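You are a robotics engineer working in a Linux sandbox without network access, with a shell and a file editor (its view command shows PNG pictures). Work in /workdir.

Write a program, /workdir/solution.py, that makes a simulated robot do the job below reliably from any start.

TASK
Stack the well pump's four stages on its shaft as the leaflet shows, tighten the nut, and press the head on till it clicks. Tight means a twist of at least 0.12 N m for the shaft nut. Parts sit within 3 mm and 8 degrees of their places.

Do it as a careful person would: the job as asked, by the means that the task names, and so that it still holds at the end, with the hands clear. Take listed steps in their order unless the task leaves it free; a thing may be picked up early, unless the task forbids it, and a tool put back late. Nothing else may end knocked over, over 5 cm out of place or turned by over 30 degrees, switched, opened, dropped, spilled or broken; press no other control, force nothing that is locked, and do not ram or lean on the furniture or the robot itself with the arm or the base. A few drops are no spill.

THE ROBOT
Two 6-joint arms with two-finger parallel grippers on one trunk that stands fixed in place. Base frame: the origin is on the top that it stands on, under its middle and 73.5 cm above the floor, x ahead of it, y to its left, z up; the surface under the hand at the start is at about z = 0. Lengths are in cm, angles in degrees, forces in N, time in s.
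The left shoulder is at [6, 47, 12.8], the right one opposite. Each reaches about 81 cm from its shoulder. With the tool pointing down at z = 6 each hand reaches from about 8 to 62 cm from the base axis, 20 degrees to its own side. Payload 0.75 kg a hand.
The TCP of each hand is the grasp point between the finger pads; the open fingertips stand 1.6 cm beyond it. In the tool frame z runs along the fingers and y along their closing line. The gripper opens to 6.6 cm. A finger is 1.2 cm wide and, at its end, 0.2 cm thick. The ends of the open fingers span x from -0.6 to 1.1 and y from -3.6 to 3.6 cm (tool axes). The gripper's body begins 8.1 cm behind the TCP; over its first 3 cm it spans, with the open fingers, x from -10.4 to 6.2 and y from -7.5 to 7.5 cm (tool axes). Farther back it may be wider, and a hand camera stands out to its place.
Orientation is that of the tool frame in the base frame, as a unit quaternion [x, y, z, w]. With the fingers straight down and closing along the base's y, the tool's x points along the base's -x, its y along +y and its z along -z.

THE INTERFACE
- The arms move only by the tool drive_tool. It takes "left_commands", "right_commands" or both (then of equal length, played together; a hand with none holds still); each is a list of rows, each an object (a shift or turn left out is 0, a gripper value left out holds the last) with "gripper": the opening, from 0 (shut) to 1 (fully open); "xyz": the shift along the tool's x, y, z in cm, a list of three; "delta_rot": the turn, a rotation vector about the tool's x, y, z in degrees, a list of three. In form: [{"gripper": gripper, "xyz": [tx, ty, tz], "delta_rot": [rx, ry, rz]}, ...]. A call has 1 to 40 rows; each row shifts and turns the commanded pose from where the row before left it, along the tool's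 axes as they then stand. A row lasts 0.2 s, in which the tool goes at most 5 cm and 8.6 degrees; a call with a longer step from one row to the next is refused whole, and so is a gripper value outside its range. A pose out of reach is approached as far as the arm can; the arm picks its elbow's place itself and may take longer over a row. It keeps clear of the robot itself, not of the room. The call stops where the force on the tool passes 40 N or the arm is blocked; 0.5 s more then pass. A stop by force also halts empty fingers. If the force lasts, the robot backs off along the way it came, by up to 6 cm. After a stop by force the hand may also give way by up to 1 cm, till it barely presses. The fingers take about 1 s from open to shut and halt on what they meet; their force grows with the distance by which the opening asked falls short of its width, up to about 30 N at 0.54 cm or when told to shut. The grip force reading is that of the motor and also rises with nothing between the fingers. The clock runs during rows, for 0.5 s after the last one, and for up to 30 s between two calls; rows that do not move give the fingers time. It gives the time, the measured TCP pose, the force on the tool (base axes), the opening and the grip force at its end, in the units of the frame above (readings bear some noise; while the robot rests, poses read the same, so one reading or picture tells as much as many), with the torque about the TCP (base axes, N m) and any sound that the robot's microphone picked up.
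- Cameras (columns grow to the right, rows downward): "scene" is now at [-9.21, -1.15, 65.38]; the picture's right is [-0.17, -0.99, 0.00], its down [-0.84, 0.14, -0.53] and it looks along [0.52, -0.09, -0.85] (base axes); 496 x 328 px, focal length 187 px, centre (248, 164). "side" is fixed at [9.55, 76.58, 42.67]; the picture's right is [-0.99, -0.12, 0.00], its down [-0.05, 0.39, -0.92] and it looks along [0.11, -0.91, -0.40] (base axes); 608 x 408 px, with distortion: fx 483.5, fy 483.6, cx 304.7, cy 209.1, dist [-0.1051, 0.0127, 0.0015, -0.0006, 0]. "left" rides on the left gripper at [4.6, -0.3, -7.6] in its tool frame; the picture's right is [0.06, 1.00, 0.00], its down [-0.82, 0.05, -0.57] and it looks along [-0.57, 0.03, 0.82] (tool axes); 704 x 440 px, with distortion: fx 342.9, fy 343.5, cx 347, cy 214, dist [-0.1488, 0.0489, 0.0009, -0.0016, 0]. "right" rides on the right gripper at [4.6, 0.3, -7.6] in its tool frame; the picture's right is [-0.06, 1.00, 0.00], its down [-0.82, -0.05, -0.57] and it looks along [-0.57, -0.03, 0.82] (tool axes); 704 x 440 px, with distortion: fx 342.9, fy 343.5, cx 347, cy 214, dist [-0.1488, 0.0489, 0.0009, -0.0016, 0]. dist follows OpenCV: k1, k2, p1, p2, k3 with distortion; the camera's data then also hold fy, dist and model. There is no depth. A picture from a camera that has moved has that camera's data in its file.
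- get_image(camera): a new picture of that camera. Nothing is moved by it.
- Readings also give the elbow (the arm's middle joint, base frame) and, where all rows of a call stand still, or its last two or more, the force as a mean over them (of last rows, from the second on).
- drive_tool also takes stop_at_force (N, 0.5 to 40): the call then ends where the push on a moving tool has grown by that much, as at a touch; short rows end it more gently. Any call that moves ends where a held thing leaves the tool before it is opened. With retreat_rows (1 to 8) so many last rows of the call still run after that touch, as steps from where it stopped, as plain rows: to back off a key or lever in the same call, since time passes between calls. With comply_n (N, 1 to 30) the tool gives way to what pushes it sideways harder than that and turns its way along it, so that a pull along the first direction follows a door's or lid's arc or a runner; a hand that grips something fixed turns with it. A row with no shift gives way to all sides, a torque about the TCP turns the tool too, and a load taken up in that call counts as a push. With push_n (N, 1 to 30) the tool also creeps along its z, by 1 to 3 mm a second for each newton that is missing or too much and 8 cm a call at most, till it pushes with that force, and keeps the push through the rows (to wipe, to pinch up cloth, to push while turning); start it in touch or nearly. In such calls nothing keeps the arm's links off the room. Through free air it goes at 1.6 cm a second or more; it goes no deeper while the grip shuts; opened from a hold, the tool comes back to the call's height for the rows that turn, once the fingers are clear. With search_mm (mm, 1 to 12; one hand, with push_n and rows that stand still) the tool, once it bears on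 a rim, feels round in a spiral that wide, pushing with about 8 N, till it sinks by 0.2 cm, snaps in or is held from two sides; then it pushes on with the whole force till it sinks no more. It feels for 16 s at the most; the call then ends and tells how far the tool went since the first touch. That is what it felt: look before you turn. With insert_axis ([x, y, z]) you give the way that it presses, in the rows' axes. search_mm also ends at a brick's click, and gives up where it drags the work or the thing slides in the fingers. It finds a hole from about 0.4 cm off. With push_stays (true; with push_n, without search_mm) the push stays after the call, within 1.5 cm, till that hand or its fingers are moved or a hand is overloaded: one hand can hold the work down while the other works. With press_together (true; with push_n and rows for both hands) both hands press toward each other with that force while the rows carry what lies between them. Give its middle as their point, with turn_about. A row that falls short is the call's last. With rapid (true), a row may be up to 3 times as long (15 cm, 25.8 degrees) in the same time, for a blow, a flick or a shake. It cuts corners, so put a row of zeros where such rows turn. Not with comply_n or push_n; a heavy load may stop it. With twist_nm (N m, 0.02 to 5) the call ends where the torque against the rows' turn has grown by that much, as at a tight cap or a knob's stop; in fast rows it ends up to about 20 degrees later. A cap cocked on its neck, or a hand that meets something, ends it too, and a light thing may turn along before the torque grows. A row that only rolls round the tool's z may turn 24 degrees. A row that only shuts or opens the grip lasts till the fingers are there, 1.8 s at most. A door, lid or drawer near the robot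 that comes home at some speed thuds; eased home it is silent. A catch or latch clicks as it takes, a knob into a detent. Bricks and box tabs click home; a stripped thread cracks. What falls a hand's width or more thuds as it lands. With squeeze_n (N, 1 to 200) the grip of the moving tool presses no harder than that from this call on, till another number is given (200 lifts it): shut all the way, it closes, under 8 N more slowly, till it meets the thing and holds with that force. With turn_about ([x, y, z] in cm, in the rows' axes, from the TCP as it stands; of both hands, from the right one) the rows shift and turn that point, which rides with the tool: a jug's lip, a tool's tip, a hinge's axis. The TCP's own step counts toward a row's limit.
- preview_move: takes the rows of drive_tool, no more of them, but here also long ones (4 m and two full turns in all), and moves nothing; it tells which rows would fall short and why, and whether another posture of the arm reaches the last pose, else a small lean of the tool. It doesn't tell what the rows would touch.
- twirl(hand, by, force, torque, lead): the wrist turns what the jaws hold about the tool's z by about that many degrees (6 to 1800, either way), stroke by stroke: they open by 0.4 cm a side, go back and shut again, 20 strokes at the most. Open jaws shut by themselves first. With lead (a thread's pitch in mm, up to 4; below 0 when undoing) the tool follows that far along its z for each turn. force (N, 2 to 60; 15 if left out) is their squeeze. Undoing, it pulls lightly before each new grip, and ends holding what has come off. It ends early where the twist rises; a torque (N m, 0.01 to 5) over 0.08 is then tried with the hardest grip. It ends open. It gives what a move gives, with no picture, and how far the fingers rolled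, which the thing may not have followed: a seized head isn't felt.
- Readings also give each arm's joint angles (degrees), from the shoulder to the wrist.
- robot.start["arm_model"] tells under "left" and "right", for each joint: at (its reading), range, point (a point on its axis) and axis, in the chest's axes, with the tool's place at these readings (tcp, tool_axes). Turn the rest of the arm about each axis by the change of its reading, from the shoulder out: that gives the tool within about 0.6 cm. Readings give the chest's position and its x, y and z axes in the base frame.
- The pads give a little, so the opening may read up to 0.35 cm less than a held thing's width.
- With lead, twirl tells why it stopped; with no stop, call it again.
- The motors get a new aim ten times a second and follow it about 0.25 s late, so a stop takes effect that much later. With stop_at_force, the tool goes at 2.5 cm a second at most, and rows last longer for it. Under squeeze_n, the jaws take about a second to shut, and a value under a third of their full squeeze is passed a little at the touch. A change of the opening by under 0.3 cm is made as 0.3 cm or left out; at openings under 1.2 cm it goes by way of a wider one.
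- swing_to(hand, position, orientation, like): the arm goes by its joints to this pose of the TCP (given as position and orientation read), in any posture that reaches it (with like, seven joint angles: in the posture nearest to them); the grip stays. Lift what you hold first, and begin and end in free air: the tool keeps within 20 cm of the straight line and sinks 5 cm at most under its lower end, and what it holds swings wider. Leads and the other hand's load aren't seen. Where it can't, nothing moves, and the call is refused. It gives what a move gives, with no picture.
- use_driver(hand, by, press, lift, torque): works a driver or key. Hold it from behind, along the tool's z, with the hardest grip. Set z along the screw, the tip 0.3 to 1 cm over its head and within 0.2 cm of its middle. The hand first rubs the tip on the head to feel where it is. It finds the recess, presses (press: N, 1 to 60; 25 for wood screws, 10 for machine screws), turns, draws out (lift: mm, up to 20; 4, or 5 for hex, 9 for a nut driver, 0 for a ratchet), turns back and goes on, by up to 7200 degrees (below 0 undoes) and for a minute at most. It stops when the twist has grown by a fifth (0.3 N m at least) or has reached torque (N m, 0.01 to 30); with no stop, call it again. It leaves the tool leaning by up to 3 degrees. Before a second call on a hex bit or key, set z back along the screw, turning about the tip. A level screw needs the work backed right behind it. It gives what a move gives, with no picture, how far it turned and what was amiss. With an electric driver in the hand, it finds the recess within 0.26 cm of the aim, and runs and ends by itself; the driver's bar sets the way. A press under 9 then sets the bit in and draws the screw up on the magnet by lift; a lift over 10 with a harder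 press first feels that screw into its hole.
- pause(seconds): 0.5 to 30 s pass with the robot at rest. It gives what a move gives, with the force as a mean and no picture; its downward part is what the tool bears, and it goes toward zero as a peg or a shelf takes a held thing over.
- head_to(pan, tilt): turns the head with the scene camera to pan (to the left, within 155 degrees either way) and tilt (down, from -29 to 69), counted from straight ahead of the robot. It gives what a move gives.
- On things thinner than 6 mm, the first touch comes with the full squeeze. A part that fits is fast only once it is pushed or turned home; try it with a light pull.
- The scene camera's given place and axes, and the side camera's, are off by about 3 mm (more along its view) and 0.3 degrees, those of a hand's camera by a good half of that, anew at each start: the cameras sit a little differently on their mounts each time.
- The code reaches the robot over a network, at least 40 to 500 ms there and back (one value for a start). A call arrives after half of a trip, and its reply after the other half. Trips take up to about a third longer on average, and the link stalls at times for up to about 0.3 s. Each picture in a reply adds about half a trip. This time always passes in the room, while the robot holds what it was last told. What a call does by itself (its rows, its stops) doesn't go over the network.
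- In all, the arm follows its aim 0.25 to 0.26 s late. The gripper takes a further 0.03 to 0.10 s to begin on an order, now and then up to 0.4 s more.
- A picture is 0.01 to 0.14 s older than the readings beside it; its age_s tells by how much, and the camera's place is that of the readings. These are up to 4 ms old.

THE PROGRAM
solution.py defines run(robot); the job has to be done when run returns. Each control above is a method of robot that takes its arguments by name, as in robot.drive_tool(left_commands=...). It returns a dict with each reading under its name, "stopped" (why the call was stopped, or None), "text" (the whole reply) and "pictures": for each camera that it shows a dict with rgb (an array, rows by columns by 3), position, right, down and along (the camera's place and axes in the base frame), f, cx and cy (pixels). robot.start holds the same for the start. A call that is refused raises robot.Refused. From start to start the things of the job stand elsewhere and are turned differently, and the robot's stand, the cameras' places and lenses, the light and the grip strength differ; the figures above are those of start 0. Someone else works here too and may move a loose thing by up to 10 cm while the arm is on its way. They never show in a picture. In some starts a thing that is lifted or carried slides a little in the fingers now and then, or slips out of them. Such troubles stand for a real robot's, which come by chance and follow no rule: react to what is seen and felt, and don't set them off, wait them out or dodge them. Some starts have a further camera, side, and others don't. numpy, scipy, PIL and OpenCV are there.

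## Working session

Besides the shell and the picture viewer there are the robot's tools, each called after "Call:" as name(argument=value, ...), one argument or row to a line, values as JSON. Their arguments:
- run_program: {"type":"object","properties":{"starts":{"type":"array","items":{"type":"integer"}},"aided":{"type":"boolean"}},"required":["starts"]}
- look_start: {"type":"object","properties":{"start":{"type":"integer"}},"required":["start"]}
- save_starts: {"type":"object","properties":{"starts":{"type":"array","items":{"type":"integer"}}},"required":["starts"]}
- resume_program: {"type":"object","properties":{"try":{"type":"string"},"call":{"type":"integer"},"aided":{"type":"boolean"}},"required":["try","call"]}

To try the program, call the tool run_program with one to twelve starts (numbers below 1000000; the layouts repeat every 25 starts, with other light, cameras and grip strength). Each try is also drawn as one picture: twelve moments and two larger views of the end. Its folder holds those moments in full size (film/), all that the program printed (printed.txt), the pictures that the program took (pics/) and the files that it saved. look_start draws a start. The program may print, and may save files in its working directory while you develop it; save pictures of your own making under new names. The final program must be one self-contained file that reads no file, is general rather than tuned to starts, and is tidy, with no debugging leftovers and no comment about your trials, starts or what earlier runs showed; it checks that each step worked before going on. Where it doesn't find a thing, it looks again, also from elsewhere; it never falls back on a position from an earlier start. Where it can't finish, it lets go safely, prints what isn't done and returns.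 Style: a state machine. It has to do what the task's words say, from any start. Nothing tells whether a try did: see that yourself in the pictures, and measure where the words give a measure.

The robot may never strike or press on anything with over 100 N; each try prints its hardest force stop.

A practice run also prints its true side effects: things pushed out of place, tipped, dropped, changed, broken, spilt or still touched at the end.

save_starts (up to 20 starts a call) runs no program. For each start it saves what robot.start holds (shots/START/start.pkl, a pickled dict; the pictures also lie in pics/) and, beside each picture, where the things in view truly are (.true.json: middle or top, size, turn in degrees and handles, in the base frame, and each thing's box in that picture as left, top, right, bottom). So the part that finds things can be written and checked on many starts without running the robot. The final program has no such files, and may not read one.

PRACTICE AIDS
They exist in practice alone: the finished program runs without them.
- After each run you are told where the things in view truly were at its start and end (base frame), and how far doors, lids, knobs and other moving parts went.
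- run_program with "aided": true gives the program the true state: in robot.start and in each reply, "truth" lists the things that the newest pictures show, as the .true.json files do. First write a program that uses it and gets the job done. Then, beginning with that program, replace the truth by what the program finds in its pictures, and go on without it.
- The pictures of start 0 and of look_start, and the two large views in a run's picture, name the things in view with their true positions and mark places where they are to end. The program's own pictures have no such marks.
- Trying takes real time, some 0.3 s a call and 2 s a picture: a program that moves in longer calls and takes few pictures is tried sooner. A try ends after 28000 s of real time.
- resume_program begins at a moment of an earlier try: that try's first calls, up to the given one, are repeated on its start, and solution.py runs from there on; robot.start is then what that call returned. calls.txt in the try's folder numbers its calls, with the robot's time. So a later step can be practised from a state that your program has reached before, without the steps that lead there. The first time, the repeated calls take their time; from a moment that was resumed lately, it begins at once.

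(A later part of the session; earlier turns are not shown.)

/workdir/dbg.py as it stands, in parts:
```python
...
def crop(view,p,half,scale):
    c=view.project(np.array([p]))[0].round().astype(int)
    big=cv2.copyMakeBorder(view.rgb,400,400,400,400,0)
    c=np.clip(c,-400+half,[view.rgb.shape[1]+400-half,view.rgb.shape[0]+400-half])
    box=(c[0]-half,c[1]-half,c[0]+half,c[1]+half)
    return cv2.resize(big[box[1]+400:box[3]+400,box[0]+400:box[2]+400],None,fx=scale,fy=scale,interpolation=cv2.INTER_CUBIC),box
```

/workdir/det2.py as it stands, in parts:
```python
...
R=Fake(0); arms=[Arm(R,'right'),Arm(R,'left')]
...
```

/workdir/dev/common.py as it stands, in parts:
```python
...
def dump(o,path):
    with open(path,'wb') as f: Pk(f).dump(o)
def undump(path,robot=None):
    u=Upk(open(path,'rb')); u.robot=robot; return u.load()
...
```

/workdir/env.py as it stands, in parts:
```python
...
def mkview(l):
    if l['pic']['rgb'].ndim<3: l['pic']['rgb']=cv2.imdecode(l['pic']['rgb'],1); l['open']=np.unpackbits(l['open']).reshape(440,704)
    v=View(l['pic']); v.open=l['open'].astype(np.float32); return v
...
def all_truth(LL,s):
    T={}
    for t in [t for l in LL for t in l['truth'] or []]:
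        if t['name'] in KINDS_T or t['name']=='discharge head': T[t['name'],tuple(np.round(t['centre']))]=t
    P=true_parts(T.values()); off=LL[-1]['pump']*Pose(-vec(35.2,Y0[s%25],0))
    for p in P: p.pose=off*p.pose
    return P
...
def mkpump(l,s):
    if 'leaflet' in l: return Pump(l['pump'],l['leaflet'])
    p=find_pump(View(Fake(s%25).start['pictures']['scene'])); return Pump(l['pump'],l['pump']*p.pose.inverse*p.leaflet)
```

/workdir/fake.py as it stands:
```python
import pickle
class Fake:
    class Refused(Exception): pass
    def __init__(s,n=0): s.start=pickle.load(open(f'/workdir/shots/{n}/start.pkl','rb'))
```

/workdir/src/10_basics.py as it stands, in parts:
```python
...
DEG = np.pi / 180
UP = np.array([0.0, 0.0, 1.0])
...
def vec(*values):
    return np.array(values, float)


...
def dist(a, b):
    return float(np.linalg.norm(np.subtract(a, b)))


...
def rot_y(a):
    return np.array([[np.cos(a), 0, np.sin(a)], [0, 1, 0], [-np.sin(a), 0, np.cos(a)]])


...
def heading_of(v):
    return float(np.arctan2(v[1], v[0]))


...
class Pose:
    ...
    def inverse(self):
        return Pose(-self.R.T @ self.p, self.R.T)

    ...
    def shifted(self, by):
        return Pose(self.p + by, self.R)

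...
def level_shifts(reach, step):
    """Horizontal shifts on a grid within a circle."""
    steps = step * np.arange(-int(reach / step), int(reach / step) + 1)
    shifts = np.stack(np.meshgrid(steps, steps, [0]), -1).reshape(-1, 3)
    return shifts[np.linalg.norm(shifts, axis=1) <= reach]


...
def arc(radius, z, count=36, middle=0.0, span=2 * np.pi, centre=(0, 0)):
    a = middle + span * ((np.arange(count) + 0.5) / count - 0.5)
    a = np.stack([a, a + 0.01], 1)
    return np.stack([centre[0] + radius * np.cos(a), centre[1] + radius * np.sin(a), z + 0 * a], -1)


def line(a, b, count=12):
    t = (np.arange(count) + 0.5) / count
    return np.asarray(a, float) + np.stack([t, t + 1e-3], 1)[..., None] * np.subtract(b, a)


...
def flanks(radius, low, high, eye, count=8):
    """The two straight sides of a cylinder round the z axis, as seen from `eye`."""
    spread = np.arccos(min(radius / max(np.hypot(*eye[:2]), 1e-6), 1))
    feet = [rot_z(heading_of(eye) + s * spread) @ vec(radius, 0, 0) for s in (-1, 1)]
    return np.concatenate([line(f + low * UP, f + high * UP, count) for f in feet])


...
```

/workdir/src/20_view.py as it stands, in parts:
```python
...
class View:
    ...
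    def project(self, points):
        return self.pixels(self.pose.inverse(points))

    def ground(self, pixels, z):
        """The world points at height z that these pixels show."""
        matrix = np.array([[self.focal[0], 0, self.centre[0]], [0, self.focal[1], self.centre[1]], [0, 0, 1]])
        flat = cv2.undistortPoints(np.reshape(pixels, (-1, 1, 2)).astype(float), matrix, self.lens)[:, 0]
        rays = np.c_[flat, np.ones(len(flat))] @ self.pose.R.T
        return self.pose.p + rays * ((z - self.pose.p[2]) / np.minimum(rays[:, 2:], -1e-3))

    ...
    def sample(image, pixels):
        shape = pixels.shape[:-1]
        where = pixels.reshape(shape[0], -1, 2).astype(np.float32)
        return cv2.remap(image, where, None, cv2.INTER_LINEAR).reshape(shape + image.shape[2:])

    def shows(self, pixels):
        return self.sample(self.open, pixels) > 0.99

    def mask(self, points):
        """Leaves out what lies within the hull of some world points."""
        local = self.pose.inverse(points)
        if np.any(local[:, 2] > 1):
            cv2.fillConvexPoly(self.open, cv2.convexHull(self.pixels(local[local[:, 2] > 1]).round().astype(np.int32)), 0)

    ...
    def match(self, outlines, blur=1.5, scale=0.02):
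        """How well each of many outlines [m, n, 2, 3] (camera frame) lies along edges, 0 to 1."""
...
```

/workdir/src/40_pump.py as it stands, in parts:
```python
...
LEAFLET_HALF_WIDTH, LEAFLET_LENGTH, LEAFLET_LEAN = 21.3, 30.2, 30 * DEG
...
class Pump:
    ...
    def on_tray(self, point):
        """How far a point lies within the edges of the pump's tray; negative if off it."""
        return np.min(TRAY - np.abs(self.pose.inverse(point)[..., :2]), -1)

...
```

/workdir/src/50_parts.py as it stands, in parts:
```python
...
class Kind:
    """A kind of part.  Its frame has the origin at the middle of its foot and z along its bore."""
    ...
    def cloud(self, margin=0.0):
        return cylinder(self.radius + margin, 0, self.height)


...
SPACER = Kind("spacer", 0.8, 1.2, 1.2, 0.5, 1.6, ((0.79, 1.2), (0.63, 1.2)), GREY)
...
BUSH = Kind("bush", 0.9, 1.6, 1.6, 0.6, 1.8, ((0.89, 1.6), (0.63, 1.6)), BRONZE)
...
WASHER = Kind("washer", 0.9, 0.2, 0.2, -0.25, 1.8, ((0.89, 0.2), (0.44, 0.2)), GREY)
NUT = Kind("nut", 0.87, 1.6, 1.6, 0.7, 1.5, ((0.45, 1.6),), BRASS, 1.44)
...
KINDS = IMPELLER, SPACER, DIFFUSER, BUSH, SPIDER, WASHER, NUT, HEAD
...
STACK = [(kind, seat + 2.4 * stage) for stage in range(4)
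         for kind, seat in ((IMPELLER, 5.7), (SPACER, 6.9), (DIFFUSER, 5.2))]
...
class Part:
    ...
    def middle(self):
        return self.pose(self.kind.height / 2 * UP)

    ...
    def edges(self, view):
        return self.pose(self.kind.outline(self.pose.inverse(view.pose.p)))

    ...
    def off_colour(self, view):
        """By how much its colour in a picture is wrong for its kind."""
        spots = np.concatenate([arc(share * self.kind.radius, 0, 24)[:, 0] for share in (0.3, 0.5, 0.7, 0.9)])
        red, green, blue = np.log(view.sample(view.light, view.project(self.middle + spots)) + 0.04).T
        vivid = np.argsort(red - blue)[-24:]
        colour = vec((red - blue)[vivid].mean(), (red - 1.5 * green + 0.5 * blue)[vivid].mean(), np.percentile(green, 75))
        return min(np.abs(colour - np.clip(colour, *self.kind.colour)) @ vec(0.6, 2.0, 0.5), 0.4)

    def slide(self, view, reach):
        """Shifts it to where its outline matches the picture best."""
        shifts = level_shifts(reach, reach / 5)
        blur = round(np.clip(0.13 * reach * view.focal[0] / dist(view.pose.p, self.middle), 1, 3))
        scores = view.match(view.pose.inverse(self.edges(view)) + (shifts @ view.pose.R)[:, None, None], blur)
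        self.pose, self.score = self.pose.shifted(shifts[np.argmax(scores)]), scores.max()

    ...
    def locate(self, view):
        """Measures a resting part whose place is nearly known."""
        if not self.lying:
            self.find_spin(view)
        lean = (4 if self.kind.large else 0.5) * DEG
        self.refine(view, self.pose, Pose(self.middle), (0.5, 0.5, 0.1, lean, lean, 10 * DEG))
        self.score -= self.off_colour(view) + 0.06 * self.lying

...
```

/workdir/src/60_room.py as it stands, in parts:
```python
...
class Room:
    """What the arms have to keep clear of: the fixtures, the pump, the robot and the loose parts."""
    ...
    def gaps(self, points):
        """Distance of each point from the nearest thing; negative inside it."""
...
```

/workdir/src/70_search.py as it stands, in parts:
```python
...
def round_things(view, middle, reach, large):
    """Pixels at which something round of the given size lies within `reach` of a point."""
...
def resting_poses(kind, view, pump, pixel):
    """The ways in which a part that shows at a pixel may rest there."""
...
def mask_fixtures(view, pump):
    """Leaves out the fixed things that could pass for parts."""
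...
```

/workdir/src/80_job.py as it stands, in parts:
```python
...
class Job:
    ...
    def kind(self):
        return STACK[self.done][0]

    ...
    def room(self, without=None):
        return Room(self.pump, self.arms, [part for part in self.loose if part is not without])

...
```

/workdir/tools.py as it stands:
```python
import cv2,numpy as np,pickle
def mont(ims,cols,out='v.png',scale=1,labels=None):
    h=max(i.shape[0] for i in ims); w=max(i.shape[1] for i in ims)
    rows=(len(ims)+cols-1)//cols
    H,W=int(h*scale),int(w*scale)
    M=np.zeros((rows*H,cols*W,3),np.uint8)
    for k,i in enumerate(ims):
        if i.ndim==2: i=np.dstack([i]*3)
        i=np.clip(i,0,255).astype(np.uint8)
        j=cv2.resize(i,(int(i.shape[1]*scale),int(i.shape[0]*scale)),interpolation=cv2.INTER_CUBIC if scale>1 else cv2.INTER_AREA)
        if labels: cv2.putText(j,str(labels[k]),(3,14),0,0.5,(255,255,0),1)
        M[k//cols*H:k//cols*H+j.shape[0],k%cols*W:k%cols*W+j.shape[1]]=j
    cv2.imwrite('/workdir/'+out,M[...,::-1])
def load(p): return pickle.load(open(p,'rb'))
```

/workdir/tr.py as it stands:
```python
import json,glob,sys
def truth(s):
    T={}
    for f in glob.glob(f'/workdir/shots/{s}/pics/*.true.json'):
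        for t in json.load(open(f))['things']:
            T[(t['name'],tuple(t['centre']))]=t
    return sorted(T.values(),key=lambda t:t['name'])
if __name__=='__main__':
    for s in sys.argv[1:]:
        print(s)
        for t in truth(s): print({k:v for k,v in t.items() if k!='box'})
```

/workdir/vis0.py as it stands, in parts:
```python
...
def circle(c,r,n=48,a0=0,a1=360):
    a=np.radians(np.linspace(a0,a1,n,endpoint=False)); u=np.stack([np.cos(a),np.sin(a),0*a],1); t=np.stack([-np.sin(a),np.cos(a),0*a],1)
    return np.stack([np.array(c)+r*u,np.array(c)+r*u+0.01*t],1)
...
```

```bash
cd /workdir; cat > ds.py <<'E'
# dataset of small-part candidates: (run, index, pixel, truth or None)
from env import *
def logs():
    for d in sys.argv[1:]:
        s=int(d.split('start')[1]); yield d,s,undump(d+'/log.pkl')
D=[]
for d,s,L in logs():
    n=0
    for i,l in enumerate(L):
        if l['state'] not in('survey','inspect'): continue
        if l['state']=='survey' and l['done']>0 and (i%3 or n>60): continue
        n+=1
        v=mkview(l); pump=mkpump(l,s); done=[(k,z) for k,z in STACK[:l['done']] if k.radius==3]
        if done: pump.shoulder=done[-1][1]+done[-1][0].wall
        T=all_truth([l],s); mask_fixtures(v,pump); room=Room(pump,arms,[])
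        for p in T:
            if p.kind.large and p.middle[2]<5: v.mask(p.pose(p.kind.cloud(0.5)))
        mid=v.ground(vec(352,130),2)[0]
        S=[p for p in all_truth(L[:45],s) if not p.kind.large and p.middle[2]<3]
        here=[p for p in S if any(t.kind is p.kind and dist(t.middle,p.middle)<0.5 for t in T)]
        C=[c for c in round_things(v,mid,24,False) if room.gaps(np.linspace(v.ground(c,3)[0],v.pose.p,40)).min()>-0.3]
        used=set()
        for p in here:
            u=v.project(p.middle[None]+0.4*UP*p.kind.height)[0]; dd=dist(v.pose.p,p.middle)
            if dd>38 or v.shows(v.project(p.middle+arc(1.0,0,12)[:,0])).mean()<0.9 or v.pose.p[2]<0.55*dd: continue
            if room.gaps(np.linspace(p.middle+UP,v.pose.p,40)).min()<0: continue
            near=[k for k,c in enumerate(C) if dist(c,u)<350*1.3/dd]; used|=set(near)
            D.append(dict(run=d,s=s,i=i,truth=(p.kind.name,p.pose.p,p.pose.R),pixel=C[near[0]] if near else None,u=u,d=dd,shoulder=pump.shoulder))
        for k,c in enumerate(C):
            g=v.ground(c,2)[0]
            if k not in used and all(dist(g[:2],p.middle[:2])>2.5 for p in S): D.append(dict(run=d,s=s,i=i,truth=None,pixel=c,u=c,d=dist(g,v.pose.p),at=pump.pose.inverse(g),shoulder=pump.shoulder))
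    print(d,len(D),flush=True)
pickle.dump(D,open('ds.pkl','wb'))
print(collections.Counter((x['truth'] and x['truth'][0],x['pixel'] is not None) for x in D))
E
time python3 ds.py runs/023_start{0,1,2,4,6,7,10,14} runs/019_start{2,7,14,10} | tail -2
```

```text
runs/019_start10 1305
Counter({(None, True): 891, ('spacer', True): 231, ('washer', True): 81, ('nut', True): 55, ('bush', True): 45, ('nut', False): 2})
real	0m56.226s
user	0m56.730s
sys	0m1.851s
```

```bash
cd /workdir; cat > ev.py <<'E'
from env import *
import multiprocessing as mp
D=pickle.load(open('ds.pkl','rb')); KN={k.name:k for k in KINDS}
def classes(v,pump,pixel):
    out={}
    for kind in (SPACER,BUSH,WASHER,NUT):
        options=[Part(kind,pose) for pose in resting_poses(kind,v,pump,pixel)]
        for p in options: p.slide(v,0.6)
        for lying in (False,True):
            g=sorted((p for p in options if p.lying==lying),key=lambda p:-p.score)[:2]
            if g and g[0].off_colour(v)>0.3: continue
            for p in g: p.locate(v)
            if g: b=max(g,key=lambda p:p.score); out[kind.name[:3]+'L'*int(lying)]=(b.score,b.middle,b.pose.axis)
    return out
def work(run):
    L=undump(run+'/log.pkl'); R=[]; g=0
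    for x in D:
        if x['run']!=run or x['pixel'] is None: continue
        if x['truth'] is None:
            g+=1
            if g%3 or abs(x['at'][1])>56 or not -28<x['at'][0]<24: continue
        l=L[x['i']]; v=mkview(l); pump=mkpump(l,x['s']); pump.shoulder=x['shoulder']; mask_fixtures(v,pump)
        R.append(dict(x,c=classes(v,pump,x['pixel']),inside=pump.on_tray(x['truth'][1]) if x['truth'] else 0))
    return R
def summary(R,off={}):
    G=collections.defaultdict(list)
    for x in R:
        c={k:(v[0]+off.get(k,0),*v[1:]) for k,v in x['c'].items()}
        if not c: continue
        b=max(c,key=lambda k:c[k][0])
        if x['truth'] is None: G['ghost','near' if x['d']<25 else 'far'].append((c[b][0],0,b,0)); continue
        P=Part(KN[x['truth'][0]],Pose(*x['truth'][1:])); t=P.kind.name[:3]+'L'*int(P.lying)
        G[t+('g' if x['inside']<0 and t=='spa' else ''),'near' if x['d']<25 else 'far'].append((c.get(t,[0])[0],max([v[0] for k,v in c.items() if k!=t]+[0]),b if b!=t else '',dist(c[t][1],P.middle) if t in c else 9))
    for k in sorted(G):
        a=G[k]; s=np.array([r[0] for r in a]); m=s-np.array([r[1] for r in a])
        print('%-6s %-4s n%3d'%(*k,len(a)),'score',np.percentile(s,[0,10,50,90,100]).round(2),'' if k[0]=='ghost' else 'margin %s off>.5: %d'%(np.percentile(m,[0,10,50]).round(2),sum(r[3]>0.5 for r in a)),dict(collections.Counter(r[2] for r in a if r[2] and (k[0]!='ghost' or r[0]>0.38))))
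if __name__=='__main__':
    with mp.Pool(2) as P: R=sum(P.map(work,sorted({x['run'] for x in D}),1),[])
    pickle.dump(R,open('ev.pkl','wb')); summary(R)
E
export OMP_NUM_THREADS=1; time python3 ev.py
```

```text
bus    far  n 31 score [0.7  0.72 0.78 0.87 0.9 ] margin [0.05 0.15 0.33] off>.5: 0 {}
bus    near n  5 score [0.19 0.22 0.34 0.77 0.78] margin [-0.31 -0.29 -0.2 ] off>.5: 3 {'busL': 3}
busL   far  n  7 score [0.4  0.47 0.58 0.64 0.64] margin [0.02 0.02 0.13] off>.5: 1 {}
busL   near n  2 score [0.35 0.38 0.47 0.56 0.59] margin [-0.08 -0.05  0.09] off>.5: 1 {'bus': 1}
ghost  far  n221 score [0.22 0.29 0.37 0.52 0.64]  {'was': 16, 'spaL': 58, 'nutL': 10, 'nut': 8, 'spa': 8, 'busL': 1}
ghost  near n 42 score [0.14 0.2  0.31 0.46 0.63]  {'spaL': 4, 'was': 3, 'spa': 1, 'nutL': 1}
nut    far  n 41 score [0.   0.45 0.73 0.88 0.91] margin [-0.59 -0.01  0.3 ] off>.5: 6 {'nutL': 4, 'was': 1}
nut    near n  9 score [0.23 0.27 0.31 0.79 0.85] margin [-0.25 -0.23 -0.1 ] off>.5: 5 {'nutL': 5}
nutL   far  n  4 score [0.57 0.61 0.69 0.72 0.73] margin [0.13 0.14 0.24] off>.5: 0 {}
nutL   near n  1 score [0.7 0.7 0.7 0.7 0.7] margin [0.24 0.24 0.24] off>.5: 0 {}
spa    far  n169 score [0.28 0.46 0.52 0.68 0.81] margin [-0.16  0.02  0.1 ] off>.5: 11 {'was': 9, 'spaL': 3, 'bus': 1}
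spa    near n 32 score [0.17 0.22 0.26 0.64 0.79] margin [-0.17 -0.11 -0.02] off>.5: 17 {'was': 15, 'spaL': 2}
spaL   far  n 15 score [0.2  0.29 0.42 0.47 0.48] margin [-0.09 -0.06  0.01] off>.5: 6 {'was': 6, 'spa': 1}
spaL   near n  5 score [0.31 0.36 0.46 0.49 0.5 ] margin [0.   0.03 0.12] off>.5: 1 {}
spag   far  n  9 score [0.32 0.33 0.37 0.41 0.41] margin [-0.26 -0.13 -0.07] off>.5: 0 {'was': 9}
spag   near n  1 score [0.41 0.41 0.41 0.41 0.41] margin [-0.07 -0.07 -0.07] off>.5: 1 {'was': 1}
was    far  n 69 score [0.59 0.68 0.85 0.92 0.93] margin [0.1  0.28 0.41] off>.5: 0 {}
was    near n 12 score [0.14 0.2  0.49 0.8  0.85] margin [-0.12 -0.1   0.16] off>.5: 6 {'busL': 3, 'spaL': 2}
real	0m50.889s
user	1m38.402s
sys	0m1.368s
```

```bash
cd /workdir; cat > q2.py <<'E'
from env import *
R=[x for x in pickle.load(open('ev.pkl','rb')) if x['truth'] is None and x['c']]
R.sort(key=lambda x:-max(v[0] for v in x['c'].values())); R=R[:96:2]
ims={};
for run in {x['run'] for x in R}:
    L=undump(run+'/log.pkl')
    for k,x in enumerate(R):
        if x['run']==run:
            v=mkview(L[x['i']]); b=max(x['c'],key=lambda k:x['c'][k][0]); im,box=crop(v,x['c'][b][1],25,3); cv2.putText(im,'%s %.2f'%(b,x['c'][b][0]),(2,12),0,.45,(255,255,0)); cv2.putText(im,'%.0f,%.0f'%tuple(x['at'][:2]),(2,145),0,.45,(255,255,0)); ims[k]=im
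mont([ims[k] for k in sorted(ims)],8)
E
python3 q2.py
```

```text
(no output)
```

View /workdir/v.png

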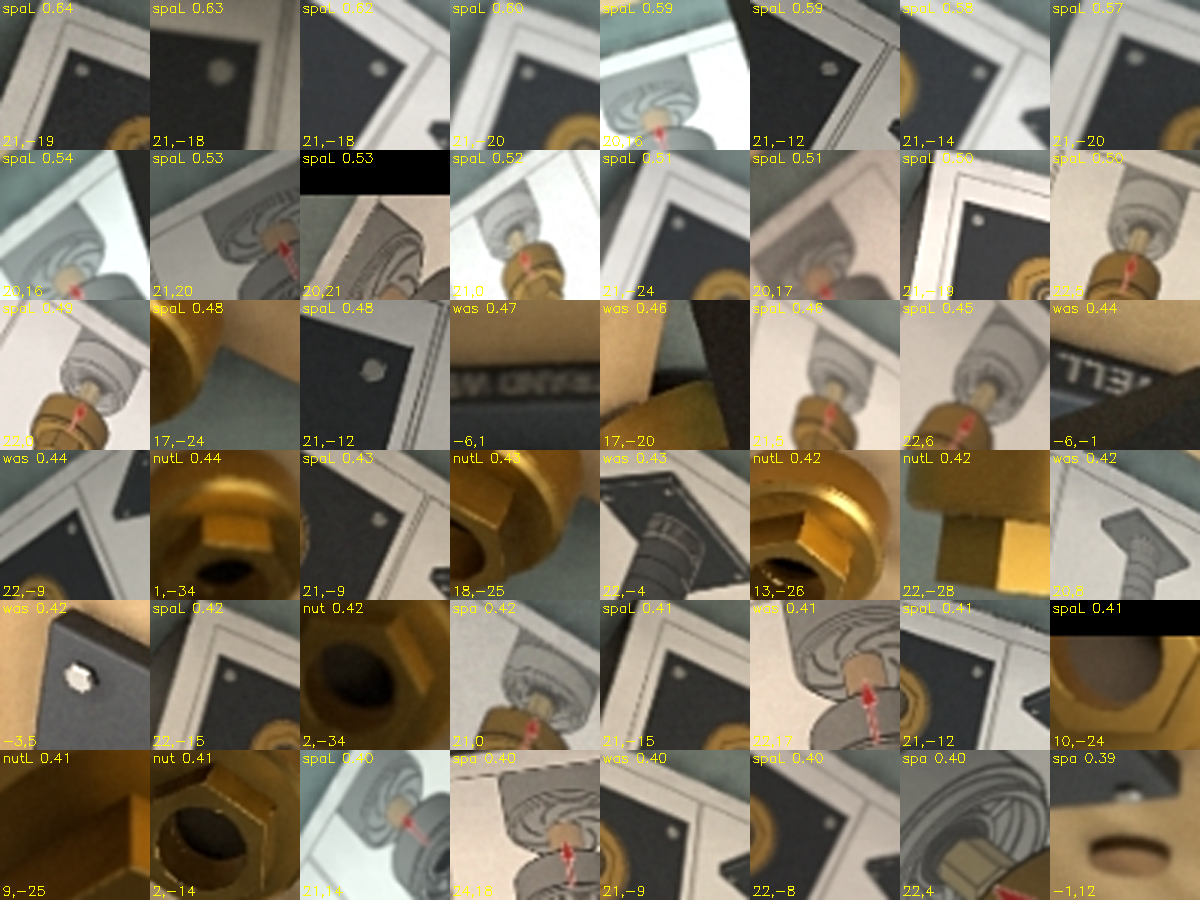

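```bash
cd /workdir; cat > q2.py <<'E'
from env import *
ims=[]
for s in (0,1,2,4,6,7,10,14):
    L=undump(f'runs/023_start{s}/log.pkl'); out=[]
    for i,l in enumerate(L[:75]):
        if l['state'] not in('survey','inspect'): continue
        v=mkview(l); lf=l['leaflet']; side=vec(0,LEAFLET_HALF_WIDTH,0); e=lf(line(-side,side,60))
        ok=v.shows(v.project(e[:,0]))&(np.linalg.norm(e[:,0]-v.pose.p,axis=1)<40)
        if ok.sum()<15: continue
        xs=np.arange(-2,2,0.05); pts=e[ok,0][None]+xs[:,None,None]*lf.R[:,0]
        prof=np.median(v.sample(v.light,v.project(pts)).mean(2),1); k=np.argmax(np.diff(prof))
        out.append('%.2f(cx%.0f)'%(xs[k],lf.inverse(v.pose.p)[0]))
        if s==2 and len(ims)<1 or s==1 and len(ims)<0:
            im=v.rgb.copy()
            for u in v.project(np.r_[e[:,0],lf(line(side,side+rot_y(LEAFLET_LEAN)@(30*UP),40))[:,0],lf(line(-side,-side+rot_y(LEAFLET_LEAN)@(30*UP),40))[:,0]]): cv2.circle(im,tuple(np.clip(u,-9,999).astype(int)),1,(255,0,0),-1)
            ims.append(im)
    print(s,L[-1]['pump'].inverse(lf.p).round(2),'%.1f'%(heading_of((L[-1]['pump'].inverse*lf).R[:,0])/DEG),out[:7])
E
python3 q2.py
```

```text
0 [19.53  0.83  0.  ] 0.4 ['-0.45(cx-20)', '-0.60(cx-21)', '-0.70(cx-12)', '-0.70(cx-13)', '-0.35(cx-14)', '-0.30(cx-15)', '-0.25(cx-18)']
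1 [19.63 -0.12  0.  ] -0.4 ['-0.05(cx-15)', '-0.15(cx-13)', '0.05(cx-17)', '-0.10(cx-12)', '-0.10(cx-21)', '-0.25(cx-14)', '0.10(cx-11)']
2 [20.18 -1.05  0.  ] -0.0 ['-0.45(cx-19)', '-0.45(cx-14)', '-0.55(cx-14)', '-0.40(cx-18)', '-0.35(cx-18)', '-0.65(cx-11)', '-0.40(cx-12)']
4 [20.43  4.74  0.  ] 0.7 ['-0.15(cx-18)', '-0.30(cx-12)', '-0.05(cx-21)', '-0.15(cx-22)', '-0.25(cx-15)', '-0.25(cx-21)', '-0.40(cx-14)']
6 [20.16 -5.04  0.  ] -0.1 ['-0.40(cx-14)', '-0.25(cx-22)', '-0.50(cx-9)', '-0.15(cx-17)', '-0.15(cx-18)', '-0.15(cx-18)', '0.40(cx-19)']
7 [20.    0.04  0.  ] -1.3 ['-0.10(cx-19)', '-0.25(cx-15)', '-0.30(cx-14)', '-0.25(cx-15)', '-0.20(cx-18)', '-0.35(cx-10)', '-0.20(cx-8)']
10 [19.78  3.72  0.  ] 1.0 ['-0.30(cx-17)', '-0.45(cx-12)', '-0.30(cx-21)', '-0.20(cx-16)', '-0.10(cx-21)', '-0.10(cx-14)', '-0.05(cx-15)']
14 [19.87 -5.22  0.  ] -0.4 ['-0.10(cx-14)', '-0.10(cx-16)', '-0.10(cx-18)', '0.20(cx-14)', '0.80(cx-26)', '0.75(cx-27)', '-0.20(cx-6)']
```

```bash
cd /workdir; cat > ev2.py <<'E'
import ev; from ev import *
import env
V=sys.argv[1]
_o=Kind.outline
def outline(self,eye):
    if self is SPACER and eye[2]>=self.height/2:
        d=np.linalg.norm(eye); w=max(0.08,float(sys.argv[2])*d); off=np.hypot(*eye[:2])
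        e=np.r_[arc(0.71+w,1.2,23),arc(0.71-w,1.2,21)]
        if off>self.radius+(0.3 if 'f' in V else 1.0)*abs(eye[2]):
            span=2*np.arccos(self.radius/off); e=np.r_[e,arc(self.radius,0,12,heading_of(eye),span),flanks(self.radius,0.1,1.1,eye,6)]
        return e
    return _o(self,eye)
Kind.outline=outline
def classes(v,pump,pixel):
    out={}
    for kind in (SPACER,BUSH,WASHER,NUT):
        options=[Part(kind,pose) for pose in resting_poses(kind,v,pump,pixel)]
        for p in options:
            shifts=level_shifts(1.3,0.16); blur=round(np.clip(0.1*v.focal[0]/dist(v.pose.p,p.middle),1,3))
            sc=v.match(v.pose.inverse(p.edges(v))+(shifts@v.pose.R)[:,None,None],blur); p.pose,p.score=p.pose.shifted(shifts[np.argmax(sc)]),sc.max()
        for lying in (False,True):
            g=sorted((p for p in options if p.lying==lying),key=lambda p:-p.score)[:2]
            if g and g[0].off_colour(v)>0.3: continue
            for p in g: p.locate(v)
            def gap(p):
                x,y,z=pump.leaflet.inverse(p.middle); return max(z*.5-x*.866,abs(y)-LEAFLET_HALF_WIDTH)
            g=[p for p in g if gap(p)>0.7]
            if g: b=max(g,key=lambda p:p.score); out[kind.name[:3]+'L'*int(lying)]=(b.score,b.middle,b.pose.axis)
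    return out
ev.classes=classes
with mp.Pool(2) as P: R=sum(P.map(work,sorted({x['run'] for x in D}),1),[])
pickle.dump(R,open('ev.pkl','wb')); summary(R)
E
export OMP_NUM_THREADS=1; python3 ev2.py f 0.0035; python3 ev2.py n 0.0035 | grep "^spa\|ghost\|was"
```

```text
bus    far  n 31 score [0.7  0.72 0.78 0.87 0.9 ] margin [0.02 0.11 0.32] off>.5: 0 {}
bus    near n  5 score [0.46 0.48 0.75 0.78 0.79] margin [-0.08 -0.04  0.18] off>.5: 0 {'busL': 1}
busL   far  n  7 score [0.4  0.5  0.6  0.62 0.64] margin [-0.01  0.07  0.15] off>.5: 0 {'bus': 1}
busL   near n  2 score [0.52 0.53 0.55 0.58 0.59] margin [0.07 0.09 0.16] off>.5: 0 {}
ghost  far  n 64 score [0.24 0.31 0.39 0.46 0.66]  {'spaL': 3, 'nutL': 16, 'nut': 6, 'busL': 1, 'was': 6, 'spa': 2}
ghost  near n 25 score [0.19 0.21 0.33 0.44 0.45]  {'was': 2, 'spaL': 1, 'nutL': 5}
nut    far  n 41 score [0.   0.58 0.73 0.88 0.91] margin [-0.59  0.11  0.31] off>.5: 1 {'was': 1}
nut    near n  9 score [0.34 0.57 0.78 0.84 0.85] margin [-0.19  0.1   0.28] off>.5: 0 {'nutL': 1}
nutL   far  n  4 score [0.45 0.49 0.62 0.72 0.73] margin [-0.13 -0.04  0.23] off>.5: 1 {'spaL': 1}
nutL   near n  1 score [0.7 0.7 0.7 0.7 0.7] margin [0.24 0.24 0.24] off>.5: 0 {}
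spa    far  n169 score [0.43 0.49 0.56 0.81 0.92] margin [-0.    0.07  0.15] off>.5: 4 {'was': 1}
spa    near n 32 score [0.17 0.23 0.45 0.64 0.79] margin [-0.16 -0.05  0.12] off>.5: 4 {'was': 5, 'spaL': 2}
spaL   far  n 15 score [0.34 0.36 0.4  0.42 0.45] margin [-0.08 -0.04  0.01] off>.5: 5 {'was': 4, 'spa': 2}
spaL   near n  5 score [0.41 0.42 0.44 0.5  0.52] margin [0.08 0.09 0.14] off>.5: 1 {}
spag   far  n  9 score [0.34 0.37 0.43 0.57 0.6 ] margin [-0.26 -0.12  0.04] off>.5: 0 {'was': 4}
spag   near n  1 score [0.42 0.42 0.42 0.42 0.42] margin [-0.06 -0.06 -0.06] off>.5: 1 {'was': 1}
was    far  n 69 score [0.59 0.68 0.85 0.92 0.93] margin [0.1  0.28 0.36] off>.5: 0 {}
was    near n 12 score [0.12 0.14 0.69 0.8  0.85] margin [-0.2  -0.19  0.33] off>.5: 3 {'bus': 2, 'spaL': 1}
ghost  far  n 64 score [0.24 0.31 0.39 0.46 0.66]  {'spaL': 3, 'nutL': 16, 'nut': 6, 'busL': 1, 'was': 6, 'spa': 2}
ghost  near n 25 score [0.19 0.22 0.33 0.44 0.45]  {'was': 2, 'spaL': 1, 'nutL': 5}
nut    far  n 41 score [0.   0.58 0.73 0.88 0.91] margin [-0.59  0.11  0.31] off>.5: 1 {'was': 1}
spa    far  n169 score [0.38 0.49 0.59 0.86 0.92] margin [-0.04  0.07  0.18] off>.5: 0 {'was': 1, 'busL': 1}
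spa    near n 32 score [0.17 0.23 0.56 0.74 0.91] margin [-0.16 -0.03  0.14] off>.5: 5 {'was': 4, 'spaL': 3}
spaL   far  n 15 score [0.34 0.36 0.4  0.42 0.45] margin [-0.1  -0.04 -0.01] off>.5: 5 {'was': 4, 'spa': 4}
spaL   near n  5 score [0.3  0.31 0.35 0.43 0.44] margin [-0.09 -0.06  0.  ] off>.5: 4 {'spa': 2}
spag   far  n  9 score [0.42 0.43 0.59 0.68 0.71] margin [-0.16 -0.03  0.2 ] off>.5: 0 {'was': 2}
spag   near n  1 score [0.42 0.42 0.42 0.42 0.42] margin [-0.06 -0.06 -0.06] off>.5: 1 {'was': 1}
was    far  n 69 score [0.59 0.68 0.85 0.92 0.93] margin [0.1  0.26 0.35] off>.5: 0 {}
was    near n 12 score [0.12 0.14 0.69 0.8  0.85] margin [-0.2  -0.18  0.34] off>.5: 3 {'bus': 2, 'busL': 1}
```

```bash
cd /workdir; cat > q2.py <<'E'
from env import *
ims=[];lab=[]
L=undump('runs/023_start4/log.pkl')
for st,dns in (('check',(0,1,2,5,9,10,11,13)),('line_up',(0,2,6,8,11,13,15,16))):
    for dn in dns:
        l=[l for l in L if l['state']==st and l['done']==dn][0]; ims.append(mkview(l).rgb[:300,100:604]); lab.append(f'{st} {dn}')
mont(ims,4,scale=0.66,labels=lab)
E
python3 q2.py
```

```text
(no output)
```

View /workdir/v.png

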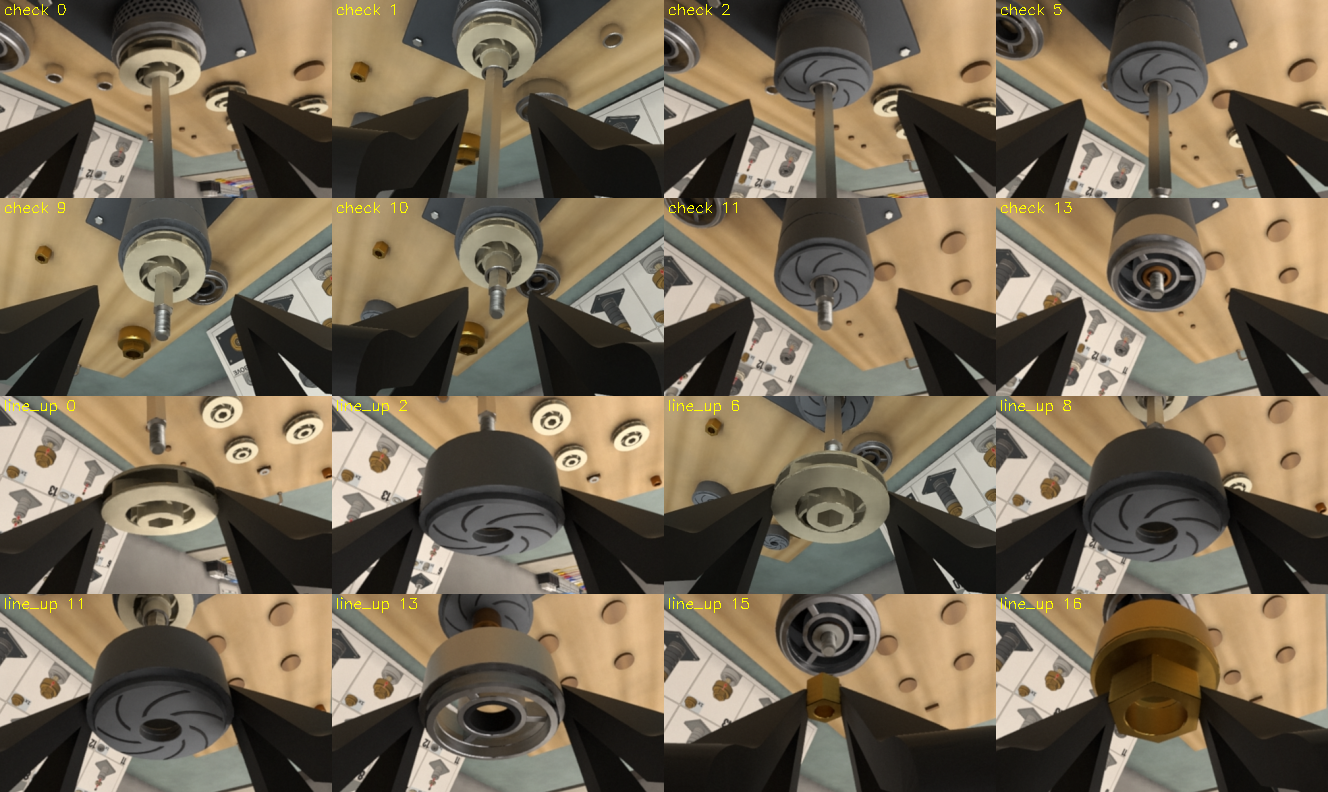

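```bash
cd /workdir; cat > q1.py <<'E'
from env import *
for s in (0,1,2,4,6,7,10,14):
    L=undump(f'runs/023_start{s}/log.pkl'); T0=truth(s)+truth(s+25); seen={}
    for l in L:
        for t in l['truth'] or []:
            if t['centre'][2]<5 and not any(o['name']==t['name'] and dist(o['centre'],t['centre'])<0.6 for o in T0): seen.setdefault((t['name'],tuple(np.round(t['centre']).tolist())),l['n'])
    gone=[(o['name'],o['centre']) for o in truth(s) if not any(o['name']==t['name'] and dist(o['centre'],t['centre'])<0.6 for l in L for t in l['truth'] or [])]
    print(s,len(truth(s)),seen,gone)
E
python3 q1.py; cat dry.py fake.py | head -90
```

```text
0 16 {} []
1 16 {} []
2 16 {} []
4 16 {} []
6 16 {} []
7 16 {} []
10 16 {} []
14 16 {} []
"""kinematic dry run: arms follow exactly; vision stubbed"""
exec(open('/workdir/env.py').read())
class Dry(Fake):
    def __init__(s,n):
        Fake.__init__(s,n); s.t=0; s.n=0; s.last=s.start; s.strokes=0
def dry_drive(self,aims,jaws=None,**o):
    last=self.chain(self.aim)[2]; job=self.robot.job
    for a in aims:
        p=self.chain(a)[2]; d=p.offset_from(last); last=p
        assert np.linalg.norm(d[:3])<=5 and (np.linalg.norm(d[3:])<=8.6*DEG or NOW['state'] in('tighten','torque_up')),('long row',d)
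    roll=np.abs(aims[-1]-self.aim)[:5].max()<1e-9 and len(aims)>3 and abs(aims[-1]-self.aim)[5]>0.5
    if roll: self.joints=self.joints+(aims[-1]-self.aim); self.target=self.joints
    else: self.joints=self.target.copy()
    self.aim=aims[-1].copy()
    self.robot.t+=0.5+0.2*len(aims); self.robot.n+=1
    if jaws is not None: self.opening=max(np.ravel(jaws)[-1],job.kind.width-0.2)
    if NOW['state']=='press': self.heard='snap'
    if 'twist_nm' in o:
        self.robot.strokes+=1
        if self.robot.strokes>7: raise Stopped('torque')
    return self.reply
Arm.drive=dry_drive
Arm.rest=lambda self:None
def dry_look(self):
    self.robot.pics+=1; v=View(self.robot.start['pictures'][self.side],self.camera_at(self.joints)); v.joints,v.opening=self.joints,self.opening; self.mask_fingers(v); return v
Arm.look=dry_look
def ok(self,*a): self.score=0.9
Part.locate=Part.locate_held=Part.refine=Part.slide=ok
Pump.find_tip=lambda self,*a:self.pose.p
def sight(self,arm,*a): arm.sightings.append(0)
Pump.sight=sight
def ff(self,v): self.finger_fit=1
Arm.find_fingers=ff
def find_parts(view,pump,room,middle,reach):
    if NOW['state']!='survey': return []
    return [Part(p.kind,p.pose,0.7) for p in TRUE if dist(p.middle,view.pose.p)<42 and dist(p.middle[:2],middle[:2])<reach and view.shows(view.project(p.pose(p.kind.cloud()))).mean()>0.75]
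def find_on_shaft(view,pump,kind,seat): return Part(kind,Pose(pump.at(17.7 if kind is NUT and not job.fastened else seat)))
import builtins
if __name__=='__main__':
  for s in map(int,sys.argv[1:]):
    TRUE=true_parts(truth(s)); y0=Y0[s%25]; R=Dry(s); R.pics=0; job=Job(R); R.job=NOW["job"]=job; t0=time.time()
    if not any(p.kind is HEAD for p in TRUE): TRUE.append(Part(HEAD,Pose(vec(35.2+18,y0-28,0.6)) if s in(10,11) else Pose(vec(35.2+12,y0-38,1.2))))
    p=find_pump(View(R.start['pictures']['scene'])); P=Pose(vec(35.2,y0,0)); job.pump=Pump(P,P*p.pose.inverse*p.leaflet)
    Job.seek_pump=lambda self:self.calibrate
    state=job.clear_view; out=[]; _p=builtins.print; print=lambda *a,**k:None
    while state:
        if state.__name__=='choose' and not job.known(job.kind): out.append(job.kind.name[:3]+':none'); state=job.next_part; continue
        try:
            name=NOW['state']=state.__name__; n=R.pics; sb=job.setbacks; state=state()
            if name=='survey': out.append(f'survey{R.pics-n}({len(job.loose)}/{len(TRUE)})'+str([(p.kind.name,p.middle.round(1)) for p in TRUE if all(dist(p.middle,q.middle)>.1 for q in job.loose)]))
            if name=='pick': g=job.grasp; out.append(f"{job.kind.name[:1]}{g.arm.side[0]}{np.arctan2(-g.held.R[0,2],-g.held.R[2,2])/DEG:.0f}")
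            if name=='tighten': out.append('T%s%.0f'%(job.arm.side[0],np.arccos(-job.arm.tool.axis[2])/DEG))
            if job.setbacks>sb: raise Trouble('setback')
        except Trouble as t:
            out.append(f'!!{name}:{job.kind.name}:{t}{job.part.middle.round(1)}'); state=job.next_part
    print=_p; print(s,y0,' '.join(out),'sim %.0f calls %d pics %d cpu %.0f'%(R.t,R.n,R.pics,time.time()-t0),flush=True)
import pickle
class Fake:
    class Refused(Exception): pass
    def __init__(s,n=0): s.start=pickle.load(open(f'/workdir/shots/{n}/start.pkl','rb'))
```

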